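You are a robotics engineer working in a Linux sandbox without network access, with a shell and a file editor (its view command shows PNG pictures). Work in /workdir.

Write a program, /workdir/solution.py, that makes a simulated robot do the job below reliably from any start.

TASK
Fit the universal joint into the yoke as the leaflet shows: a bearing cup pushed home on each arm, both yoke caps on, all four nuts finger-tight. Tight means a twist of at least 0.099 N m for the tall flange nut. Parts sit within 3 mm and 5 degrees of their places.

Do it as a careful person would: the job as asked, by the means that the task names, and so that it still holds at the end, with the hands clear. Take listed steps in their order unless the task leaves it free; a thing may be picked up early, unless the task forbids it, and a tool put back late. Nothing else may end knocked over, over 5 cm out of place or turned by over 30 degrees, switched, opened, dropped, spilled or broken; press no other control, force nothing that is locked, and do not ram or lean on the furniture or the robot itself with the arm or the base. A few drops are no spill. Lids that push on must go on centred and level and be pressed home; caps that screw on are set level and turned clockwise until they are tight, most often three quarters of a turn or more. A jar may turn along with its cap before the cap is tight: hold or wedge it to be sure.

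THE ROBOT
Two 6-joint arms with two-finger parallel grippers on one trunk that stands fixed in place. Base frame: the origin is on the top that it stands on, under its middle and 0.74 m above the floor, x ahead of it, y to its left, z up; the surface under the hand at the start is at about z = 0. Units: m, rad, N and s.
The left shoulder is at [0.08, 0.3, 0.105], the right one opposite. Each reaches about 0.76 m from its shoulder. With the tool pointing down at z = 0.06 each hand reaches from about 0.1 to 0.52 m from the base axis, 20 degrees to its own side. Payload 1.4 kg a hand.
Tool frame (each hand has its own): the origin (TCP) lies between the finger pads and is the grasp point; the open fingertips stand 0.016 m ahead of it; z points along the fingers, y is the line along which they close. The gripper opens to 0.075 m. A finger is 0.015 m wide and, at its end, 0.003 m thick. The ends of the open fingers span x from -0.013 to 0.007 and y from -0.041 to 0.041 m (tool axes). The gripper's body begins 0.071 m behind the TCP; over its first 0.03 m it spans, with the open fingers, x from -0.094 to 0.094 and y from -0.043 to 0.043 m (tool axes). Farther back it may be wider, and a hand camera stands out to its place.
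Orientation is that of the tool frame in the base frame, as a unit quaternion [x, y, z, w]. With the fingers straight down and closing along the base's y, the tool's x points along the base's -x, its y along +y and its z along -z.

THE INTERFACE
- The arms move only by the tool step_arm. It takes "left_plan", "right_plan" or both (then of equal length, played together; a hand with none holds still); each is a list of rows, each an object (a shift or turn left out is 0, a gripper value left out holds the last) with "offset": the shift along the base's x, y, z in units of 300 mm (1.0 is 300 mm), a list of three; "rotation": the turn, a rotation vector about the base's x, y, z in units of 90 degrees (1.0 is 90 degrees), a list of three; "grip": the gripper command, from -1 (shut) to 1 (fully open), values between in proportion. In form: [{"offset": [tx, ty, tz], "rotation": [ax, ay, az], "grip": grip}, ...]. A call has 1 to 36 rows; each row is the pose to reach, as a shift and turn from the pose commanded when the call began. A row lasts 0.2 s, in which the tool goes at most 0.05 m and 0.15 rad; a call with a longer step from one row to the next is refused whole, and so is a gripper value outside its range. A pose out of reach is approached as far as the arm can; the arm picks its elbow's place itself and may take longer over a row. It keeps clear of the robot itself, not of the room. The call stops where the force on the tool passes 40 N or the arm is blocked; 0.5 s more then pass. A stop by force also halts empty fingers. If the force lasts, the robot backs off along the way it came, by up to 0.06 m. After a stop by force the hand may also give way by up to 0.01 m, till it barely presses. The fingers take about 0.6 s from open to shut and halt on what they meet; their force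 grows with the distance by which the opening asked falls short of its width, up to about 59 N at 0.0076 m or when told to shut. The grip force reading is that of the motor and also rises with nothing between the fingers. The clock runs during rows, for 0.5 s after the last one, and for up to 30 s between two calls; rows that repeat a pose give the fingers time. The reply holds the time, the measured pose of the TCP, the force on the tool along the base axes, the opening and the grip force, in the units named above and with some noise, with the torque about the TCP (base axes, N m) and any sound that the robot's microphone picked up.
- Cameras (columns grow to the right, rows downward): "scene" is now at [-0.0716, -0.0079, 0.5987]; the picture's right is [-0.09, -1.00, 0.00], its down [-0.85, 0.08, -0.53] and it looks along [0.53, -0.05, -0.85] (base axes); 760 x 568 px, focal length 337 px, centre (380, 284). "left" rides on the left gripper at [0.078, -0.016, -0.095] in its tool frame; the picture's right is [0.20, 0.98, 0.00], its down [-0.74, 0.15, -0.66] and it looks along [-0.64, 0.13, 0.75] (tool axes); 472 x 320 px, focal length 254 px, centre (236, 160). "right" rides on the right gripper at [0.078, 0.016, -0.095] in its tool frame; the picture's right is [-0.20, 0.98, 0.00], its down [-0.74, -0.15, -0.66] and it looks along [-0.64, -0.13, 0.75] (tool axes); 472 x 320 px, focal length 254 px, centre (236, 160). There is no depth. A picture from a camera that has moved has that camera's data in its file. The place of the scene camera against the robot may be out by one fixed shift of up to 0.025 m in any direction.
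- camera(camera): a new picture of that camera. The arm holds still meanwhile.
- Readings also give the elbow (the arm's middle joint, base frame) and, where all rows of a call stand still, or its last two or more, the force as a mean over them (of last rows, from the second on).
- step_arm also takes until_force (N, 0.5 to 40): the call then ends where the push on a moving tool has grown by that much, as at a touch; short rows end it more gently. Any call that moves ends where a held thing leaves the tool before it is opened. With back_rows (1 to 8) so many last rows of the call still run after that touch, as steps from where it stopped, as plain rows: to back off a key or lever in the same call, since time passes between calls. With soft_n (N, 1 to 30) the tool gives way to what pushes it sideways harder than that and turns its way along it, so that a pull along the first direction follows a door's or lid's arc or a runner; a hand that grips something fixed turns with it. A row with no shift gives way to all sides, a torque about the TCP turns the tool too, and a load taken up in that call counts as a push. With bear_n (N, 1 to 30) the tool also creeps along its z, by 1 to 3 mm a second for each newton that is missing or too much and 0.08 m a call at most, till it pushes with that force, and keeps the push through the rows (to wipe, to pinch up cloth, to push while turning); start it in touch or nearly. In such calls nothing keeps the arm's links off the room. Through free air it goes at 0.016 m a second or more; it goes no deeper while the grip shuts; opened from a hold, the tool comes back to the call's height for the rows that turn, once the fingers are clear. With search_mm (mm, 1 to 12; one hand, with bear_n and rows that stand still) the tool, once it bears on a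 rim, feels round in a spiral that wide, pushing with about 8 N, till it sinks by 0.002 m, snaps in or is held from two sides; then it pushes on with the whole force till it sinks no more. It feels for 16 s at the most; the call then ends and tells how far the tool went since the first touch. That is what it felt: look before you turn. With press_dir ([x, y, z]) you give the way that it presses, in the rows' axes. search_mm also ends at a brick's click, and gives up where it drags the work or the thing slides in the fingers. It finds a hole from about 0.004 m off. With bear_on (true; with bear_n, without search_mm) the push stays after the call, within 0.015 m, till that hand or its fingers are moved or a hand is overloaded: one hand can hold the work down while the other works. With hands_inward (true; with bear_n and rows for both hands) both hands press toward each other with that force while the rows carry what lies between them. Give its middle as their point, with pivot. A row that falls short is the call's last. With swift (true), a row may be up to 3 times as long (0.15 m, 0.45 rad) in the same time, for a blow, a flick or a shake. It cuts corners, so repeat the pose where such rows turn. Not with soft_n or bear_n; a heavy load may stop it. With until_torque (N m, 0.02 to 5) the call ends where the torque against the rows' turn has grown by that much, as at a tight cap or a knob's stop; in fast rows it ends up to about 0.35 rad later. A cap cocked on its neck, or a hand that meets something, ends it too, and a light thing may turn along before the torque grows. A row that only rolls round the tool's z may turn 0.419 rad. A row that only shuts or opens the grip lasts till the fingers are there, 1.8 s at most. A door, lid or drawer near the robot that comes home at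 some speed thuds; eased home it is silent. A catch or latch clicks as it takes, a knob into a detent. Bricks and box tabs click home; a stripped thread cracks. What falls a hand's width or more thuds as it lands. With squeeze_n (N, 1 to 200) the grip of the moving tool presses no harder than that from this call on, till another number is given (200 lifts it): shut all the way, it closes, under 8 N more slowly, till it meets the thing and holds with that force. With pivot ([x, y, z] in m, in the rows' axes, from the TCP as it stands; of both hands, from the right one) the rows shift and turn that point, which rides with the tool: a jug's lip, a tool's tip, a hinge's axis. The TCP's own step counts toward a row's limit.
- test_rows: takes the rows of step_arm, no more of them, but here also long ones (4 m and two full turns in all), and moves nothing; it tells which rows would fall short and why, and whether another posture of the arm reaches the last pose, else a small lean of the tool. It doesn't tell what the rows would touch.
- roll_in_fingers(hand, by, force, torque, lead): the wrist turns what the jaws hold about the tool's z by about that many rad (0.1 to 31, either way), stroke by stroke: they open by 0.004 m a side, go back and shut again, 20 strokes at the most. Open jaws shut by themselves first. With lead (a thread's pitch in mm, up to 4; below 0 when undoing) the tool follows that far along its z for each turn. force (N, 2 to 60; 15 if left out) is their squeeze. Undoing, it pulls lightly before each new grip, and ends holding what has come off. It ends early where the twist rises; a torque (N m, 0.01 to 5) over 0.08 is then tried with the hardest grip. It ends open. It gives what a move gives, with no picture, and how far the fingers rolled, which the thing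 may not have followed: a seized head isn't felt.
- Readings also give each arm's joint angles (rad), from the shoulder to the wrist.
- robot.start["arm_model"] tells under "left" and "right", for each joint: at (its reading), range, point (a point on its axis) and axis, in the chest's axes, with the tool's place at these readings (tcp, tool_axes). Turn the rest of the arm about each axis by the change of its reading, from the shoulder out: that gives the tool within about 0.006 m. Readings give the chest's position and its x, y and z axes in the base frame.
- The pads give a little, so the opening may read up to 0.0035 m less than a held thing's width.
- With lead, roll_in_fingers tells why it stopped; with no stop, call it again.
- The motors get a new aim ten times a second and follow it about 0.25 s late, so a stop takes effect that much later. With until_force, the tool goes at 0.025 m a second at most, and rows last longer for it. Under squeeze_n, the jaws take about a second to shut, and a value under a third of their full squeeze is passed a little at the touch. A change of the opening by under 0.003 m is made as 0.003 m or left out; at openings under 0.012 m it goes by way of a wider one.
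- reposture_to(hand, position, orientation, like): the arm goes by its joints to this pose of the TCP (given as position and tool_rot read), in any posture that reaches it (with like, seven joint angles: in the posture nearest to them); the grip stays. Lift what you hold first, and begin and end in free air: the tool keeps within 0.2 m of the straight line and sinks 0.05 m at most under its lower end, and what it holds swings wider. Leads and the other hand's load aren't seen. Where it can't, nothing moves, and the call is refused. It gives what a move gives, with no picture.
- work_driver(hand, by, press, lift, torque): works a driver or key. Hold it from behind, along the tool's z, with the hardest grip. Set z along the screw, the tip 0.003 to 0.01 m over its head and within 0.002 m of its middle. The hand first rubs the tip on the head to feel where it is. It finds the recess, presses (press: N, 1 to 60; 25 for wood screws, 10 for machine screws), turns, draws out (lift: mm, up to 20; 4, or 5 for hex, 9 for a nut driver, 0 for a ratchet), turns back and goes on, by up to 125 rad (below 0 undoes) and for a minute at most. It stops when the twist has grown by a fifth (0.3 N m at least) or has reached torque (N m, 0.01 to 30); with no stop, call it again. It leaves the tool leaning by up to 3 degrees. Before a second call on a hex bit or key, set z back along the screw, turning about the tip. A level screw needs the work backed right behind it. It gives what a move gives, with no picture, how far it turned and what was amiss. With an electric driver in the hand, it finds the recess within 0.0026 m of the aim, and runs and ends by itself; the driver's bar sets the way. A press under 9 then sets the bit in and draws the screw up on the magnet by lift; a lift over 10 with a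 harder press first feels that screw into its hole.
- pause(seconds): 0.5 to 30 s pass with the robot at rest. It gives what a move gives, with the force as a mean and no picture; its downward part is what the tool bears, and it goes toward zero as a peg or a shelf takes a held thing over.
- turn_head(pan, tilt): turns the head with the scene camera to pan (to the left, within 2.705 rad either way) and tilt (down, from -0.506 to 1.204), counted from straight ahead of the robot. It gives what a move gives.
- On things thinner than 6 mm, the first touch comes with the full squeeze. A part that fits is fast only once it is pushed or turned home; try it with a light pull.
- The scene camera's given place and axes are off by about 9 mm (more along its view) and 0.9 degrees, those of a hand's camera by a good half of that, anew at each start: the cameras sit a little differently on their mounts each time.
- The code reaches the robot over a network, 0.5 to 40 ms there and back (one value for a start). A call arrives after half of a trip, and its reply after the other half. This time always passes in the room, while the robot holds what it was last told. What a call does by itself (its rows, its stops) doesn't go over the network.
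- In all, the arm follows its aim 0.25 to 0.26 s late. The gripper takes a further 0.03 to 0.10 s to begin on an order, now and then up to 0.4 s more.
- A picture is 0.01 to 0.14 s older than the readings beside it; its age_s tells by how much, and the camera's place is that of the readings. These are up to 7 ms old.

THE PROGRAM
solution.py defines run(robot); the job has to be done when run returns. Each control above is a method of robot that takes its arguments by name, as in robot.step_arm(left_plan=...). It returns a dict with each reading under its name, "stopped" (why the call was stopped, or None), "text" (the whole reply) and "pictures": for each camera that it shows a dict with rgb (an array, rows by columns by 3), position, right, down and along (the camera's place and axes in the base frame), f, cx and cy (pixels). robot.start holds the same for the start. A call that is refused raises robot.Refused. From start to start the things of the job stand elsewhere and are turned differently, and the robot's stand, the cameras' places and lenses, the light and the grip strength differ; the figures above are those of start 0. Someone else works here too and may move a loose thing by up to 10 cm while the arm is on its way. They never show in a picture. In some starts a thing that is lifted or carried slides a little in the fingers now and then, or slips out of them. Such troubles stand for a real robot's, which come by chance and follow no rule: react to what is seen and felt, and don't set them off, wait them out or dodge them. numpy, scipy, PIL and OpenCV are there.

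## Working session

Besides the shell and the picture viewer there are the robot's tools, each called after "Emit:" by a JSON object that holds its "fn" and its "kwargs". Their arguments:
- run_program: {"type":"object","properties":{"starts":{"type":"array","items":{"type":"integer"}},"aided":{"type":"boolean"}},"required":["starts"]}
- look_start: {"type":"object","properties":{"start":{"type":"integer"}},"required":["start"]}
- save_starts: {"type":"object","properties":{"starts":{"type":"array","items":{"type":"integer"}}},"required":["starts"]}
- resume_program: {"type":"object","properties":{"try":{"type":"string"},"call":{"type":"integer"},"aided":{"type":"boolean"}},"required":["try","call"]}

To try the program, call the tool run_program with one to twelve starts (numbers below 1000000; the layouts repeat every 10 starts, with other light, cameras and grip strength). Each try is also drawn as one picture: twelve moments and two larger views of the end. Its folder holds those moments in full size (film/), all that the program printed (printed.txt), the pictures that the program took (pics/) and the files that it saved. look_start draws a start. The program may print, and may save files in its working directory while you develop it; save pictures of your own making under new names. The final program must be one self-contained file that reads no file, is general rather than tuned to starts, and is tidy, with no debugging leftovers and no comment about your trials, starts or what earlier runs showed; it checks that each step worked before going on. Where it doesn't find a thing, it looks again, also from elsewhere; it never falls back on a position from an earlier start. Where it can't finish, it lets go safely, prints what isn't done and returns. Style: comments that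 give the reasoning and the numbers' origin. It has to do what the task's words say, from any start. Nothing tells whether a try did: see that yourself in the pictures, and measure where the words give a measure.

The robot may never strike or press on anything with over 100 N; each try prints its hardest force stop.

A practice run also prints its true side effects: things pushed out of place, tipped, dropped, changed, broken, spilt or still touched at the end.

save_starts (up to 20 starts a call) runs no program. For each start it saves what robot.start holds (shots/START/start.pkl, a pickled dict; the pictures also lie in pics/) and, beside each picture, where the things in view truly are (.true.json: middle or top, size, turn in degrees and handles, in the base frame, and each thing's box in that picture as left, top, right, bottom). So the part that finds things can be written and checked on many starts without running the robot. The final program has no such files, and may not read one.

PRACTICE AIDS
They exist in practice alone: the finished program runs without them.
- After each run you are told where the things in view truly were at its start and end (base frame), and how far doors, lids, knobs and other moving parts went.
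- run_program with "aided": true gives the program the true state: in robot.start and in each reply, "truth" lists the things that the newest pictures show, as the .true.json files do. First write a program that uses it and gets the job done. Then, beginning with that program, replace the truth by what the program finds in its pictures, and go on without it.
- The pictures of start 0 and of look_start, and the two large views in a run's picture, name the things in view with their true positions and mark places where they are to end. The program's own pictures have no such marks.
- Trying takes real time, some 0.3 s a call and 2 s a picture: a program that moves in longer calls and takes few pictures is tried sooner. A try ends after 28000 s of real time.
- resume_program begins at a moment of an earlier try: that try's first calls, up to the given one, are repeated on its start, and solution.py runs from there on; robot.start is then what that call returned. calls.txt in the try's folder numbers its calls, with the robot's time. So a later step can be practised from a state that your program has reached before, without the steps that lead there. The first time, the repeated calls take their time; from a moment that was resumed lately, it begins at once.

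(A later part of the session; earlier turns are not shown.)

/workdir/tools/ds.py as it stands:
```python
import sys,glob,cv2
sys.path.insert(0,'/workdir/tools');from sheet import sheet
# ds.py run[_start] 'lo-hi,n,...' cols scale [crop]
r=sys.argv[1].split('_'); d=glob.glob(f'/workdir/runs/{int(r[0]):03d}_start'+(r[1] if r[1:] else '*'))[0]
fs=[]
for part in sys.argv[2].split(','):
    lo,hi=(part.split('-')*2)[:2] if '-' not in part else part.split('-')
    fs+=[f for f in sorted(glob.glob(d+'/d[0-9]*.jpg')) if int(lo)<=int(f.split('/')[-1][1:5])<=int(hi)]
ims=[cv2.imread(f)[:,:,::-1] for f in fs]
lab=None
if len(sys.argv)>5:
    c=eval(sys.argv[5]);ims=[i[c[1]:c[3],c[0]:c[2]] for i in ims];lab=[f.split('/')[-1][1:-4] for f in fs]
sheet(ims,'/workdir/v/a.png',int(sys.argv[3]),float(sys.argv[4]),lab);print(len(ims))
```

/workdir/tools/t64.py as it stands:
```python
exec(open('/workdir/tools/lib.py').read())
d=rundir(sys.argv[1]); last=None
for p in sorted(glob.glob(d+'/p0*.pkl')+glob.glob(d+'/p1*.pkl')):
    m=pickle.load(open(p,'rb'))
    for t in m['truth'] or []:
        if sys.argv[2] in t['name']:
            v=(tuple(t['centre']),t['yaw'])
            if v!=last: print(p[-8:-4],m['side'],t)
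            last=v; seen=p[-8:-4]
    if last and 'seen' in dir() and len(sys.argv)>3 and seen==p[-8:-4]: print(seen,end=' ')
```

```bash
cd /workdir && cat src/dbg.py src/draw.py; cat tools/lib.py
```

```text
# ---- development only: logs, overlays, checkpoints
import time as _time, traceback as _tb, builtins as _bi
class _P(_pk.Pickler):
    def persistent_id(s,o):
        if o is s.robot: return ('robot',)
        if isinstance(o,type) and globals().get(o.__name__) is o and o.__module__==__name__: return ('g',o.__name__)
        if isinstance(o,(Shape,Kind)):
            for k in ('YOKE','SPIDER','CUP','CAP','NUT','CRADLE','LEAFLET','SPIDERS','CUPS','CAPS','NUTS'):
                if globals()[k] is o: return ('g',k)
            for k,v in FINGERS.items():
                if v is o: return ('f',k)
class _U(_pk.Unpickler):
    def persistent_load(s,i): return s.robot if i[0]=='robot' else globals()[i[1]] if i[0]=='g' else FINGERS[i[1]]
CALLS=[0];_F=[None];_T0=_time.time();_cur=[None]
_out=open('log.txt','w')
def log(*a): _bi.print(f'[{CALLS[0]}]',*a,file=_out,flush=True)
def print(*a): log('PRINT',*a); _bi.print(*a)
def keep(f):
    import gzip
    f.link.rgb=f.link.shot=None; pl,f.planner=f.planner,None; pics=f.link.now.pop('pictures',None); cells=f.bench.cells; f.bench.cells=None; lay=f.bench.layers; f.bench.layers=None
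    with gzip.open(f'ck_{CALLS[0]:04d}.pkl','wb') as o:
        p=_P(o);p.robot=f.link.robot;p.dump((CALLS[0],f))
    f.planner=pl; f.bench.cells=cells; f.bench.layers=lay
    if pics: f.link.now['pictures']=pics
def restore(path,robot):
    import gzip
    with gzip.open(path,'rb') as o:
        u=_U(o);u.robot=robot;CALLS[0],f=u.load()
    f.bench.cells=Bench(f.bench.yoke).cells; f.bench.refresh(); _F[0]=f
    f.__dict__.setdefault('blanks',[]); f.room.__dict__.setdefault('stoppages',[]); f.room.__dict__.setdefault('chance',np.random.default_rng(0))
    if not hasattr(f.bench,'firm'):
        f.bench.firm=[g.thing for g in f.goals if g.done and g.kind in (CAPS,NUTS)]
        for g in f.goals:
            if g.done and g.kind is CAPS: g.thing.place=g.seat
    return f
def _name(sh): return next((k for k in ('YOKE','SPIDER','CUP','CAP','NUT') if globals()[k] is sh),'fingers')
def _flush():
    c=_cur[0]
    if c is None: return
    n,pic,rgb,fits,tag=c; _cur[0]=None
    items=[(sh,pic.camera@T) for sh,(T,m) in fits.items()]
    im=draw(pic,items,2,rgb=rgb); cv2.putText(im,f'{n} {tag} '+' '.join(f'{_name(sh)[:3]}{m.share:.2f}' for sh,(T,m) in fits.items()),(3,20),0,0.8,(255,255,0),2)
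    cv2.imwrite(f'd{n:04d}.jpg',im[:,:,::-1],[1,88])
_do=Link.do;_tag=['']
def _logged(self,control,**k):
    r=_do(self,control,**k);CALLS[0]+=1
    if control=='camera': self.shot=dict(r['pictures'][k['camera']]); self.rgb=self.shot['rgb']
    else:
        extra=[l for l in r['text'].split('\n') if l and not l.startswith(('left_','right_','chest','head','t:','left joints allow','right joints allow','stops so far'))]
        if extra or r['stopped']: log('   ',control,r['stopped'],extra)
    return r
Link.do=_logged
_look=Hand.look
def _look2(self,*a,**k):
    _flush(); pic=_look(self,*a,**k); _cur[0]=(CALLS[0],pic,self.link.rgb,{},self.side[0]+' '+_tag[0])
    with open(f'p{CALLS[0]:04d}.pkl','wb') as o: _pk.dump(dict(side=self.side,camera=pic.camera,tool=pic.tool,mount=self.mount,width=self.width,tint=pic.bench_tint,truth=self.link.now.get('truth'),motors=pic.motors,shot={**self.link.shot,'rgb':cv2.imencode('.png',self.link.rgb)[1]}),o)
    return pic
Hand.look=_look2
_fit=Picture.fit
def _fit2(self,pieces,start,expected,*a,**k):
    m=_fit(self,pieces,start,expected,*a,**k); c=_cur[0]
    if c and c[1] is self and pieces[0][0] not in FINGERS.values():
        sh=pieces[0][0]
        if sh not in c[3] or m.share>c[3][sh][1].share: c[3][sh]=(inverse(self.camera)@m.place,m)
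        if _tag[0] not in ('take_in','confirm') or sh is YOKE:
            e=AXIS if sh is YOKE else np.eye(4)
            if not(sh is YOKE and _tag[0]=='calibrate'): log(f'      fit {_name(sh)} {m.share:.2f} n{m.count}',g6(expected@e,m.place@e))
    return m
Picture.fit=_fit2
_LAY={0:(0.225,-0.12),1:(0.225,-0.12),2:(0.274,-0.095),3:(0.227,-0.193),4:(0.275,-0.045),5:(0.275,-0.045),7:(0.275,-0.045),8:(0.275,-0.045),6:(0.225,-0.195),9:(0.275,-0.145)}
def _shift(f):
    y=f.bench.yoke[:2,3]; return np.r_[y-min(map(np.array,_LAY.values()),key=lambda p:size(p-y)),0]
def true_near(f,name,p):
    ts=[t for t in f.link.now.get('truth') or [] if t['name'].endswith(name)]
    if not ts: return ''
    t=min(ts,key=lambda t:size(t['centre']+_shift(f)-p))
    return f"truth {fmt((t['centre']+_shift(f)-p)*1e3,0)} y{t['yaw']} t{t['tilt']}"
def yo(T): return p6(inverse(_F[0].bench.yoke)@T)
def _d(x):
    if isinstance(x,Hand): return x.side
    if isinstance(x,Goal): return x.name
    if isinstance(x,Kind): return x.name
    if isinstance(x,Thing): return f'{x.kind.name}{p6(x.place)} '+true_near(_F[0],x.kind.name,x.place[:3,3])
    if isinstance(x,Choice): return f'Choice({x.cost:.1f} {x.hand and x.hand.side} w={x.width} short={x.short} '+(f'grasp{p6(x.grasp)}' if x.grasp is not None else '')+(f' place{p6(x.place)}' if x.place is not None else '')+')'
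    if isinstance(x,np.ndarray): return p6(x) if x.shape==(4,4) else fmt(x*1e3) if x.size<=12 else 'array'
    if isinstance(x,float): return f'{x:.4f}'
    return '' if isinstance(x,(Picture,list)) or x is None else str(x)
def trace(cls,name,tag=False,after=None,before=None,args=True):
    old=getattr(cls,name)
    def new(self,*a,**k):
        t=_time.process_time(); was=_tag[0]
        if before: before(self,*a)
        if tag: _tag[0]=name; log(f'> {name}',*map(_d,a),f't={_F[0].link.now["t"]} real={_time.time()-_T0:.0f}')
        try: r=old(self,*a,**k)
        finally: _tag[0]=was
        if not tag: log(f'   {name}',*(map(_d,a) if args else ()),'->',_d(r),f'({_time.process_time()-t:.1f}s)',after(self,r,*a) if after else '')
        elif after: log(f'< {name}',after(self,r,*a))
        return r
    setattr(cls,name,new)
def _state(h,*a): return f'at{p6(h.place)} w={h.width*1e3:.1f} g={h.reading("gripper_force")} F={h.reading("ft_force")} M={h.reading("torque")}'
def _map(f,*a): cv2.imwrite(f'm{CALLS[0]:04d}.png',mapimg(f.bench)[0:660,50:950,::-1]); return ''
for _n in ('pick','put','finish'): trace(Fitter,_n,True,before=lambda f,*a:keep(f))
for _n in ('shove','insert','put_down','push','screw','check','visit','rescan','park','achieve','line_up'): trace(Fitter,_n,True)
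trace(Fitter,'work_in',True,after=lambda f,r,*a:_d(r))
trace(Fitter,'survey',True,after=lambda f,r:_map(f)+p6(f.bench.yoke)+' leaflet '+' '.join(p6(T) for _,T in f.bench.leaflet))
trace(Fitter,'take_in',True,after=_map);trace(Fitter,'confirm',True)
trace(Fitter,'calibrate',True,after=lambda f,r,h:_map(f)+f'errors {fmt(h.errors/DEG)} base {fmt((h.chain.base-h.told_base)*1e3)} true {fmt(_shift(f)*1e3)} mount {g6(h.told_mount,h.mount)} {h.mount_share:.2f}')
trace(Bench,'identify');trace(Planner,'shove');trace(Planner,'put',args=False);trace(Fitter,'find')
_pp=Planner.pick
def _pp2(s,t,place=None):
    r=_pp(s,t,place)
    if place is None and t in s.room.bench.loose: log('   pick',_d(t),'->',_d(r))
    return r
Planner.pick=_pp2
def _merit(cls,name,fn):
    old=getattr(cls,name)
    def new(*a,**k):
        r=old(*a,**k); fn(r,*a); return r
    setattr(cls,name,new)
_merit(Bench,'locate',lambda r,*a:_tag[0]=='pick' and log(f'      locate merit {r[0]:.2f}'))
_merit(Picture,'shows_through',lambda r,pic,sh,T,others:log(f'      through {r:.2f} score {pic.slide(pic.template(single(sh),T,others),0)[0]:.2f} along {abs(unit((T-pic.camera)[:3,3])@_F[0].way_out):.2f}'))
trace(Fitter,'relocate',args=False,after=lambda f,r,pic,t,*a:true_near(f,t.kind.name,r[:3,3]))
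def _rel(f,T): return fmt(((T-f.seat)[:3,3]@f.seat[:3,:3])*1e3)
trace(Fitter,'watch',args=False,after=lambda f,r:f'{"" if r.tied else "UNTIED "}held{g6(f.taken,f.held.place)} off seat{_rel(f,r.tool@f.held.place)} '+true_near(f,f.held.kind.name,(r.tool@f.held.place)[:3,3]))
trace(Fitter,'measure',args=False,after=lambda f,r,*a:('' if r is None else f'off seat{_rel(f,r)} ')+true_near(f,f.goal.kind.name,(f.seat if r is None else r)[:3,3]))
trace(Hand,'glide',args=False,after=lambda h,r,*a:f'miss{g6(a[-1],h.place)} '+_state(h))
trace(Hand,'open_to',after=_state);trace(Hand,'press',args=False,after=lambda h,r,*a:f'{size(a[1]):.1f}N miss{g6(a[0],h.place)} '+_state(h))
trace(Room,'travel',args=False,after=lambda s,r,h,q,*a:f'{h.side} miss{g6(h.chain.tool(q),h.place)} q={fmt(h.joints/DEG,0)} '+_state(h))
_run0=Hand.run
def _run2(h,*a,**k):
    q=h.joints; r=_run0(h,*a,**k)
    if 'until_torque' in k: log(f'   turn {r} by {(h.joints[5]-q[5])/DEG:.0f}',_state(h))
    return r
Hand.run=_run2
_init=Fitter.__init__
def _init2(f,robot):
    if RESUME: f.__dict__.update(restore(RESUME,robot).__dict__); f.link.now.update(robot.start)
    else: _init(f,robot)
    _F[0]=f
Fitter.__init__=_init2
_achieve=Fitter.achieve
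def _achieve2(f,g):
    if f.goals.index(g)>=UNTIL: raise Trouble('enough')
    _achieve(f,g)
Fitter.achieve=_achieve2
_run=run
def run(robot):
    try: _run(robot)
    except Exception: print(_tb.format_exc())
    _flush(); log('end t',_F[0].link.now['t'],f'real {_time.time()-_T0:.0f} cpu {_time.process_time():.0f}')


import pickle as _pk
def draw(pic,items,s=3,crop=None,rgb=None):
    im=cv2.resize(np.clip(pic.smooth,0,255).astype(np.uint8) if rgb is None else rgb,None,fx=s,fy=s,interpolation=cv2.INTER_CUBIC)
    cols=[(255,0,255),(0,255,255),(255,255,0),(255,80,0),(0,255,0)]
    for k,(shape,T) in enumerate(items):
        w,q,pixels,normals=pic.trace(shape,T,items[:k]+items[k+1:])
        for p,n in zip(pixels,normals):
            t=n[::-1]*[1,-1]*0.7
            a,b=((p+0.5-t)*s-0.5)*16,((p+0.5+t)*s-0.5)*16
            cv2.line(im,tuple(int(v) for v in a),tuple(int(v) for v in b),cols[k%5],1,cv2.LINE_AA,4)
    if crop: im=im[int(crop[1]*s):int(crop[3]*s),int(crop[0]*s):int(crop[2]*s)]
    return im
SC=np.array([1e3]*3+[180/np.pi]*3)
def fmt(v,n=1): return '['+' '.join(f'{x:.{n}f}' for x in np.ravel(v))+']'
def g6(A,B): return fmt(gap(A,B)*SC)
def p6(T): return g6(np.eye(4),T)

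def mapimg(b,s=2):
    pal=np.array([(0,0,0),(40,140,60),(200,160,90),(40,60,200),(255,0,255),(255,255,0)],np.uint8)
    im=pal[b.labels];im[b.walls]=im[b.walls]//2+110
    im=cv2.resize(im,None,fx=s,fy=s,interpolation=cv2.INTER_NEAREST)
    for sh,T in b.assembly()+b.leaflet+[(t.kind.shape,t.place) for t in b.loose]:
        for c,_ in sh.pieces[:1 if sh is YOKE else 99]:
            p=((carry(T,c)[:,:2]-MAP_CORNER)/CELL+0.5)*s
            cv2.polylines(im,[cv2.convexHull(p[:,::-1].round().astype(np.int32))],True,(255,255,255),1)
    return im[::-1,::-1].copy()
exec(open('/workdir/tools/env.py').read())
from PIL import Image
def rundir(n):
    r=str(n).split('_'); return glob.glob(f'/workdir/runs/{int(r[0]):03d}_start'+(r[1] if r[1:] else '*'))[0]
def shot(d,n,side=None):
    f=glob.glob(f'{d}/pics/{n:03d}_{side or "*"}.png')[0]; j=json.load(open(f[:-4]+'.json')); j['rgb']=np.array(Image.open(f).convert('RGB')); return j
def handpic(d,n):
    m=pickle.load(open(f'{d}/p{n:04d}.pkl','rb')); m['shot']['rgb']=cv2.imdecode(m['shot']['rgb'],1); p=Picture(m['shot'],m['tint']); p.rgb=m['shot']['rgb']; p.motors=m['motors']; p.camera=m['camera']; p.tool=m['tool']
    p.in_front=[(FINGERS[s],inverse(m['mount'])@pose(s*m['width']/2*EY)) for s in (1,-1)]; p.meta=m; return p
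import gzip
class _R: Refused=KeyError
class _U(pickle.Unpickler):
    def persistent_load(s,i): return _R() if i[0]=='robot' else globals()[i[1]] if i[0]=='g' else FINGERS[i[1]]
def ck(d,n):
    _,f=_U(gzip.open(f'{d}/ck_{n:04d}.pkl')).load(); f.bench.cells=Bench(f.bench.yoke).cells; f.bench.refresh(); f.__dict__.setdefault('blanks',[]); f.room.__dict__.setdefault('stoppages',[]); f.room.__dict__.setdefault('chance',np.random.default_rng(0)); return f
def parts(room,hand,joints,width,load=None,without=None):
    self=room
    hinges, _, tools = hand.chain.hinges(np.reshape(joints, (-1, 6)))
    centres, radii = hand.balls(joints, width); skin = finger_points(width)
    if load: skin = np.vstack([skin, carry(load[1], load[0].corners[::1 + len(load[0].corners) // 60])])
    points = np.concatenate([carry_each(tools, skin), centres], 1); radii = np.r_[np.zeros(len(skin)), radii]
    rm = self.bench.distance(points.reshape(-1, 3), without).reshape(points.shape[:2]) - radii
    some = np.r_[0:len(skin):5, len(skin):len(radii) - 4]
    own = [segment_distance(points[:, some], a, b) - radius - radii[some] for a, b, radius in self.frame(hand)]
    some, shoulder, elbow = some[:-7], hinges[:, 1, None], hinges[:, 2, None]
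    own += [segment_distance(points[:, some], shoulder, end) - radius - radii[some] for end, radius in ((shoulder, 0.053), (elbow, 0.038))]
    other = self.hands[hand is self.hands[0]]
    (theirs,), their_radii = other.balls(other.from_motors(other.home))
    other_arm = np.linalg.norm(centres[:, :, None] - theirs, axis=-1) - radii[len(skin):, None] - their_radii
    return np.array([rm[:,:len(skin)].min(1),rm[:,len(skin):].min(1), other_arm.min((1, 2))] + [distance.min(1) for distance in own]).T*1e3
PARTS='fingers body other foot knuckle mast Rplate Rpost Lplate Lpost shoulder upper'
def why(f,th,spare=SPARE,top=8):
    print(PARTS)
    for h in f.hands:
        G=th.kind.grasps; holds=(th.place@th.kind.symmetries@G.poses[:,None]); W=np.broadcast_to(G.widths[:,None],holds.shape[:2]).ravel(); holds=holds.reshape(-1,4,4)
        q=h.chain.solve(holds); q2=h.chain.solve(HOVER@holds); ok=(np.minimum(h.margin(q),h.margin(q2))>0.05)&(holds[:,2,2]<-0.45)&(abs(holds[:,2,1])<0.55); rows=[]
        for w in np.unique(W):
            s=ok&(W==w)
            if s.any(): rows+=list(zip(np.minimum(parts(f.room,h,q[s],min(w+spare,OPENING),without=th),parts(f.room,h,q2[s],min(w+spare,OPENING),without=th)),q[s],W[s]))
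        rows.sort(key=lambda r:-r[0].min()); print(h.side,len(rows))
        for c,qq,w in rows[:top]: print('  ',fmt(c,0),fmt(qq/DEG,0),w)
```

```bash
cd /workdir && python3 tools/t64.py 39_20 spider | cut -c1-150 | sed -n 1,70p; python3 tools/ds.py 39_20 '69,77,79,81,83,85' 3 1.2 '(150,0,350,200)'
```

```text
0007 right {'name': 'new joint spider', 'centre': [0.285, 0.007, 0.012], 'size': [0.077, 0.077, 0.024], 'yaw': 167.0, 'tilt': 0, 'foot_top_z': [0.0, 0
0032 right {'name': 'new joint spider', 'centre': [0.281, 0.001, 0.039], 'size': [0.077, 0.077, 0.024], 'yaw': 167.0, 'tilt': 2, 'foot_top_z': [0.025,
0034 right {'name': 'new joint spider', 'centre': [0.225, -0.121, 0.092], 'size': [0.077, 0.077, 0.024], 'yaw': -136.0, 'tilt': 2, 'foot_top_z': [0.07
0036 right {'name': 'new joint spider', 'centre': [0.226, -0.119, 0.085], 'size': [0.077, 0.077, 0.024], 'yaw': -135.0, 'tilt': 1, 'foot_top_z': [0.07
0038 right {'name': 'new joint spider', 'centre': [0.226, -0.119, 0.084], 'size': [0.077, 0.077, 0.024], 'yaw': -135.0, 'tilt': 0, 'foot_top_z': [0.07
0040 right {'name': 'new joint spider', 'centre': [0.227, -0.12, 0.081], 'size': [0.077, 0.077, 0.024], 'yaw': -135.0, 'tilt': 0, 'foot_top_z': [0.069
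0042 right {'name': 'new joint spider', 'centre': [0.227, -0.119, 0.076], 'size': [0.077, 0.077, 0.024], 'yaw': -135.0, 'tilt': 0, 'foot_top_z': [0.06
0044 right {'name': 'new joint spider', 'centre': [0.226, -0.119, 0.07], 'size': [0.077, 0.077, 0.024], 'yaw': -135.0, 'tilt': 1, 'foot_top_z': [0.058
0046 right {'name': 'new joint spider', 'centre': [0.227, -0.12, 0.066], 'size': [0.077, 0.077, 0.024], 'yaw': -135.0, 'tilt': 0, 'foot_top_z': [0.054
0053 right {'name': 'new joint spider', 'centre': [0.227, -0.12, 0.066], 'size': [0.077, 0.077, 0.024], 'yaw': -136.0, 'tilt': 0, 'foot_top_z': [0.054
0079 right {'name': 'new joint spider', 'centre': [0.226, -0.119, 0.066], 'size': [0.077, 0.077, 0.024], 'yaw': -137.0, 'tilt': 0, 'foot_top_z': [0.05
0081 right {'name': 'new joint spider', 'centre': [0.225, -0.119, 0.066], 'size': [0.077, 0.077, 0.024], 'yaw': -140.0, 'tilt': 0, 'foot_top_z': [0.05
0083 right {'name': 'new joint spider', 'centre': [0.225, -0.119, 0.067], 'size': [0.077, 0.077, 0.024], 'yaw': -141.0, 'tilt': 3, 'foot_top_z': [0.05
0087 right {'name': 'new joint spider', 'centre': [0.225, -0.119, 0.066], 'size': [0.077, 0.077, 0.024], 'yaw': -141.0, 'tilt': 0, 'foot_top_z': [0.05
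0099 right {'name': 'new joint spider', 'centre': [0.225, -0.119, 0.066], 'size': [0.077, 0.077, 0.024], 'yaw': -142.0, 'tilt': 0, 'foot_top_z': [0.05
0101 right {'name': 'new joint spider', 'centre': [0.225, -0.119, 0.066], 'size': [0.077, 0.077, 0.024], 'yaw': -143.0, 'tilt': 1, 'foot_top_z': [0.05
0197 right {'name': 'new joint spider', 'centre': [0.225, -0.119, 0.066], 'size': [0.077, 0.077, 0.024], 'yaw': -142.0, 'tilt': 0, 'foot_top_z': [0.05
0215 right {'name': 'new joint spider', 'centre': [0.225, -0.119, 0.066], 'size': [0.077, 0.077, 0.024], 'yaw': -143.0, 'tilt': 0, 'foot_top_z': [0.05
0231 right {'name': 'new joint spider', 'centre': [0.225, -0.119, 0.066], 'size': [0.077, 0.077, 0.024], 'yaw': -137.0, 'tilt': 1, 'foot_top_z': [0.05
0233 right {'name': 'new joint spider', 'centre': [0.225, -0.119, 0.067], 'size': [0.077, 0.077, 0.024], 'yaw': -136.0, 'tilt': 4, 'foot_top_z': [0.05
0239 right {'name': 'new joint spider', 'centre': [0.225, -0.119, 0.066], 'size': [0.077, 0.077, 0.024], 'yaw': -135.0, 'tilt': 0, 'foot_top_z': [0.05
0340 right {'name': 'new joint spider', 'centre': [0.226, -0.12, 0.066], 'size': [0.077, 0.077, 0.024], 'yaw': -135.0, 'tilt': 0, 'foot_top_z': [0.054
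0342 right {'name': 'new joint spider', 'centre': [0.227, -0.121, 0.066], 'size': [0.077, 0.077, 0.024], 'yaw': -135.0, 'tilt': 0, 'foot_top_z': [0.05
0364 right {'name': 'new joint spider', 'centre': [0.227, -0.121, 0.066], 'size': [0.077, 0.077, 0.024], 'yaw': -134.0, 'tilt': 0, 'foot_top_z': [0.05
0389 right {'name': 'new joint spider', 'centre': [0.227, -0.121, 0.066], 'size': [0.077, 0.077, 0.024], 'yaw': -135.0, 'tilt': 0, 'foot_top_z': [0.05
0448 right {'name': 'new joint spider', 'centre': [0.226, -0.121, 0.066], 'size': [0.077, 0.077, 0.024], 'yaw': -135.0, 'tilt': 0, 'foot_top_z': [0.05
0458 right {'name': 'new joint spider', 'centre': [0.227, -0.121, 0.066], 'size': [0.077, 0.077, 0.024], 'yaw': -135.0, 'tilt': 0, 'foot_top_z': [0.05
0583 right {'name': 'new joint spider', 'centre': [0.227, -0.121, 0.066], 'size': [0.077, 0.077, 0.024], 'yaw': -136.0, 'tilt': 0, 'foot_top_z': [0.05
0601 right {'name': 'new joint spider', 'centre': [0.227, -0.12, 0.066], 'size': [0.077, 0.077, 0.024], 'yaw': -135.0, 'tilt': 0, 'foot_top_z': [0.054
0615 right {'name': 'new joint spider', 'centre': [0.225, -0.119, 0.066], 'size': [0.077, 0.077, 0.024], 'yaw': -135.0, 'tilt': 0, 'foot_top_z': [0.05
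6
```

View /workdir/v/a.png

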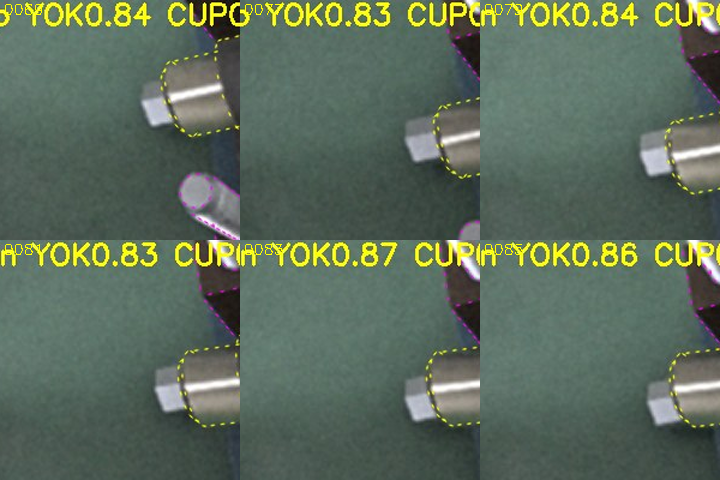

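```bash
cd /workdir && sed -n 60,184p src/parts.py
```

```text
        s.rod(9.5 * face, 12 * face, 17, 14.5, sides=16)
        s.ring(12 * face, EZ, 14.5, 28, 0.5)
        s.ring(9.5 * face, EZ, 17, 28)
        s.paint("dull", np.vstack([circle(12 * face, EZ, r, 8) for r in (5, 11)]))
    for arm in (EX, -EX, EY, -EY):
        s.rod(12 * arm, 24 * arm, 10)
        s.rod(24 * arm, (ARM_END - 1.6) * arm, 8)
        s.flanks(16 * arm, 24 * arm, 10, 3)
        s.flanks(24 * arm, (ARM_END - 1.6) * arm, 8, 5)
        s.ring(24 * arm, arm, 10, 16, 0.5)
        s.ring(24 * arm, arm, 8, 16)
        s.ring((ARM_END - 1.6) * arm, arm, 8, 14, 0.5)
        s.ring(ARM_END * arm, arm, 6.6, 14)
        s.paint("dull", circle(21 * arm, arm, 10, 8))
        s.paint("bright", np.vstack([circle(x * arm, arm, 8, 10) for x in (27, 33)]))
    return s


def cup_shape():
    """The mouth, with its black seal and its red inside, faces +x."""
    s, end, chamfer, seal = Shape(), CUP_HALF * EX, (1 - CUP_HALF) * EX, (CUP_HALF - CUP_SEAL) * EX
    s.rod(-end, chamfer, 12.75, CUP_RADIUS, sides=20)
    s.rod(chamfer, seal, CUP_RADIUS, sides=20)
    s.rod(seal, end, 13, sides=20)
    s.flanks(chamfer, seal, CUP_RADIUS, 7)
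    for centre, radius in ((-end, 12.75), (chamfer, CUP_RADIUS), (seal, CUP_RADIUS), (end, 13)):
        s.ring(centre, EX, radius, 36)
    s.paint("dark", np.vstack([circle((seal + end) / 2, EX, 13, 24), circle(end, EX, 11, 12)]))
    s.paint("red", circle(end, EX, 4.5, 10))
    s.paint("bright", np.vstack([circle(x * EX, EX, CUP_RADIUS, 12) for x in (-5, 2)]))
    return s


def cap_shape():
    """The origin lies in the middle of the block; the arch opens to -z."""
    s, h = Shape(), CAP_HEIGHT / 2
    s.block((-33, 33), (-8, 8), (14 - h, h))
    s.paint("dull", np.vstack([grid(np.linspace(-30, 30, 11), (-5, 5), [h]), grid((-29, -18, 18, 29), (-5, 5), [-h]),
                               grid((-29, -18, 18, 29), (-8, 8), (-5, 5))]))
    for a in (1, -1):
        s.block((a * 14, a * 33), (-8, 8), (-h, h))
        s.solid([(a * x, y, z - h) for y in (-8, 8) for x, z in ((3, 14), (14, 14), (14, 4))])
        s.line((-33, a * 7.9, h), (33, a * 7.9, h), 24)
        s.ring((0, a * 7.9, -h), EY, 14, 16, arc=(190, 350))
        for z in (-h, h):
            s.line((a * 33, -8, z), (a * 33, 8, z), 6)
            s.ring((a * STUD_Y, 0, z), EZ, 4.35, 16)
        for b in (1, -1):
            s.line((a * 33, b * 7.9, -h), (a * 33, b * 7.9, h), 6)
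            s.line((a * 14, b * 7.9, -h), (a * 33, b * 7.9, -h), 6)
    return s


def nut_shape():
    """The origin lies at half height; the flange is at -z and two flats face along y."""
    s, h = Shape(), NUT_HEIGHT / 2
    corners = [7.45 * np.array([math.cos(k * 60 * DEG), math.sin(k * 60 * DEG), 0]) for k in range(7)]
    s.rod(-h * EZ, (1 - h) * EZ, 8.2)
    s.solid([corner + z * EZ for corner in corners for z in (1 - h, h)])
    s.ring(h * EZ, EZ, 4, 20)
    s.ring(-h * EZ, EZ, 4, 20)
    s.ring((0.7 - h) * EZ, EZ, 8.2, 28)
    for a, b in zip(corners, corners[1:]):
        s.line(a + h * EZ, b + h * EZ, 4)
        s.line(a + (2.2 - h) * EZ, b + (2.2 - h) * EZ, 4, 0.7)
        s.line(a + (2.2 - h) * EZ, a + h * EZ, 4, 0.8)
        s.paint("grey", [(a + b) / 2 + z * EZ for z in (-1, 3)])
    for z in (-h, h):
        s.paint("grey", circle(z * EZ, EZ, 5.4, 12))
        s.paint("dull", circle(z * EZ, EZ, 1.8, 8))
    return s


# A finger's sections from the tip back: z, front x, back x, inner face's y, outer face's y.
FINGER_SECTIONS = ((14.8, 5.9, -4.8, 0.1, 2.8), (4.8, 6.1, -14.3, 0.1, 4.6), (-5.2, 6, -23, 0.4, 6.3),
                   (-18.2, 6.5, -34.7, 1.2, 9.4), (-33.2, 6.5, -48.4, 2.2, 16), (-49.2, 6.4, -62.6, 3.1, 22.6))


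def finger_shape(side):
    """One finger in the tool's frame, as it stands when the gripper is shut."""
    s = Shape()
    sections = [np.array([(front, side * inner, z), (front, side * outer, z), (back, side * inner, z),
                          (back, side * (0.4 * inner + 0.6 * outer), z)])
                for z, front, back, inner, outer in FINGER_SECTIONS]
    s.line(sections[0][0], sections[0][1], 2, 2)
    s.line(sections[0][0], sections[0][2], 4)
    for a, b in zip(sections, sections[1:]):
        s.solid(np.vstack([a, b]))
        s.line(a[1], b[1], 7)
        s.line(a[2], b[2], 7)
        s.paint("dull", [(a + b).mean(0) / 2 * [0, 1, 1] + 6.6 * EX])
    s.block((-94, 7), (side * 3, side * 25), (-72, -49))
    return s


def finger_skin():
    """Points on the finger at +y, close enough together that no stud fits between them.

    It is taken as a plain wedge, a little fuller than it looks.
    """
    points = []
    for z in (16, 12, 7, 1, -5, -11, -17, -24, -32, -40, -48):
        back, outer = np.interp(z, (-48, 12.5, 16), (-62, -7, -7)), np.interp(z, (-48, 16), (22, 2.6))
        points += list(np.linspace((7, outer, z), (back, outer, z), 2 + int((7 - back) / 7)))
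        points += [(7, 0, z), (back, 0, z)]
    return np.array(points) * MM


def cradle_shape():
    """The rails that a cup lies between on the parts board, in the cup's frame; as wide as the open fingers."""
    s = Shape()
    s.block((-13, 13), (-23, 23), (-22, -6.5))
    return s


def leaflet_shape():
    """The leaflet on its stand, as a wedge. It faces -y; the origin is under its middle."""
    s = Shape()
    s.solid([(x, y, z) for x in (-210, 210) for y, z in ((-96, 0), (40, 265), (60, 265), (96, 0))])
    return s


CRADLE, LEAFLET, FINGER_SKIN = cradle_shape(), leaflet_shape(), finger_skin()
YOKE, SPIDER, CUP, CAP, NUT = yoke_shape(), spider_shape(), cup_shape(), cap_shape(), nut_shape()
FINGERS = {side: finger_shape(side) for side in (1, -1)}
```

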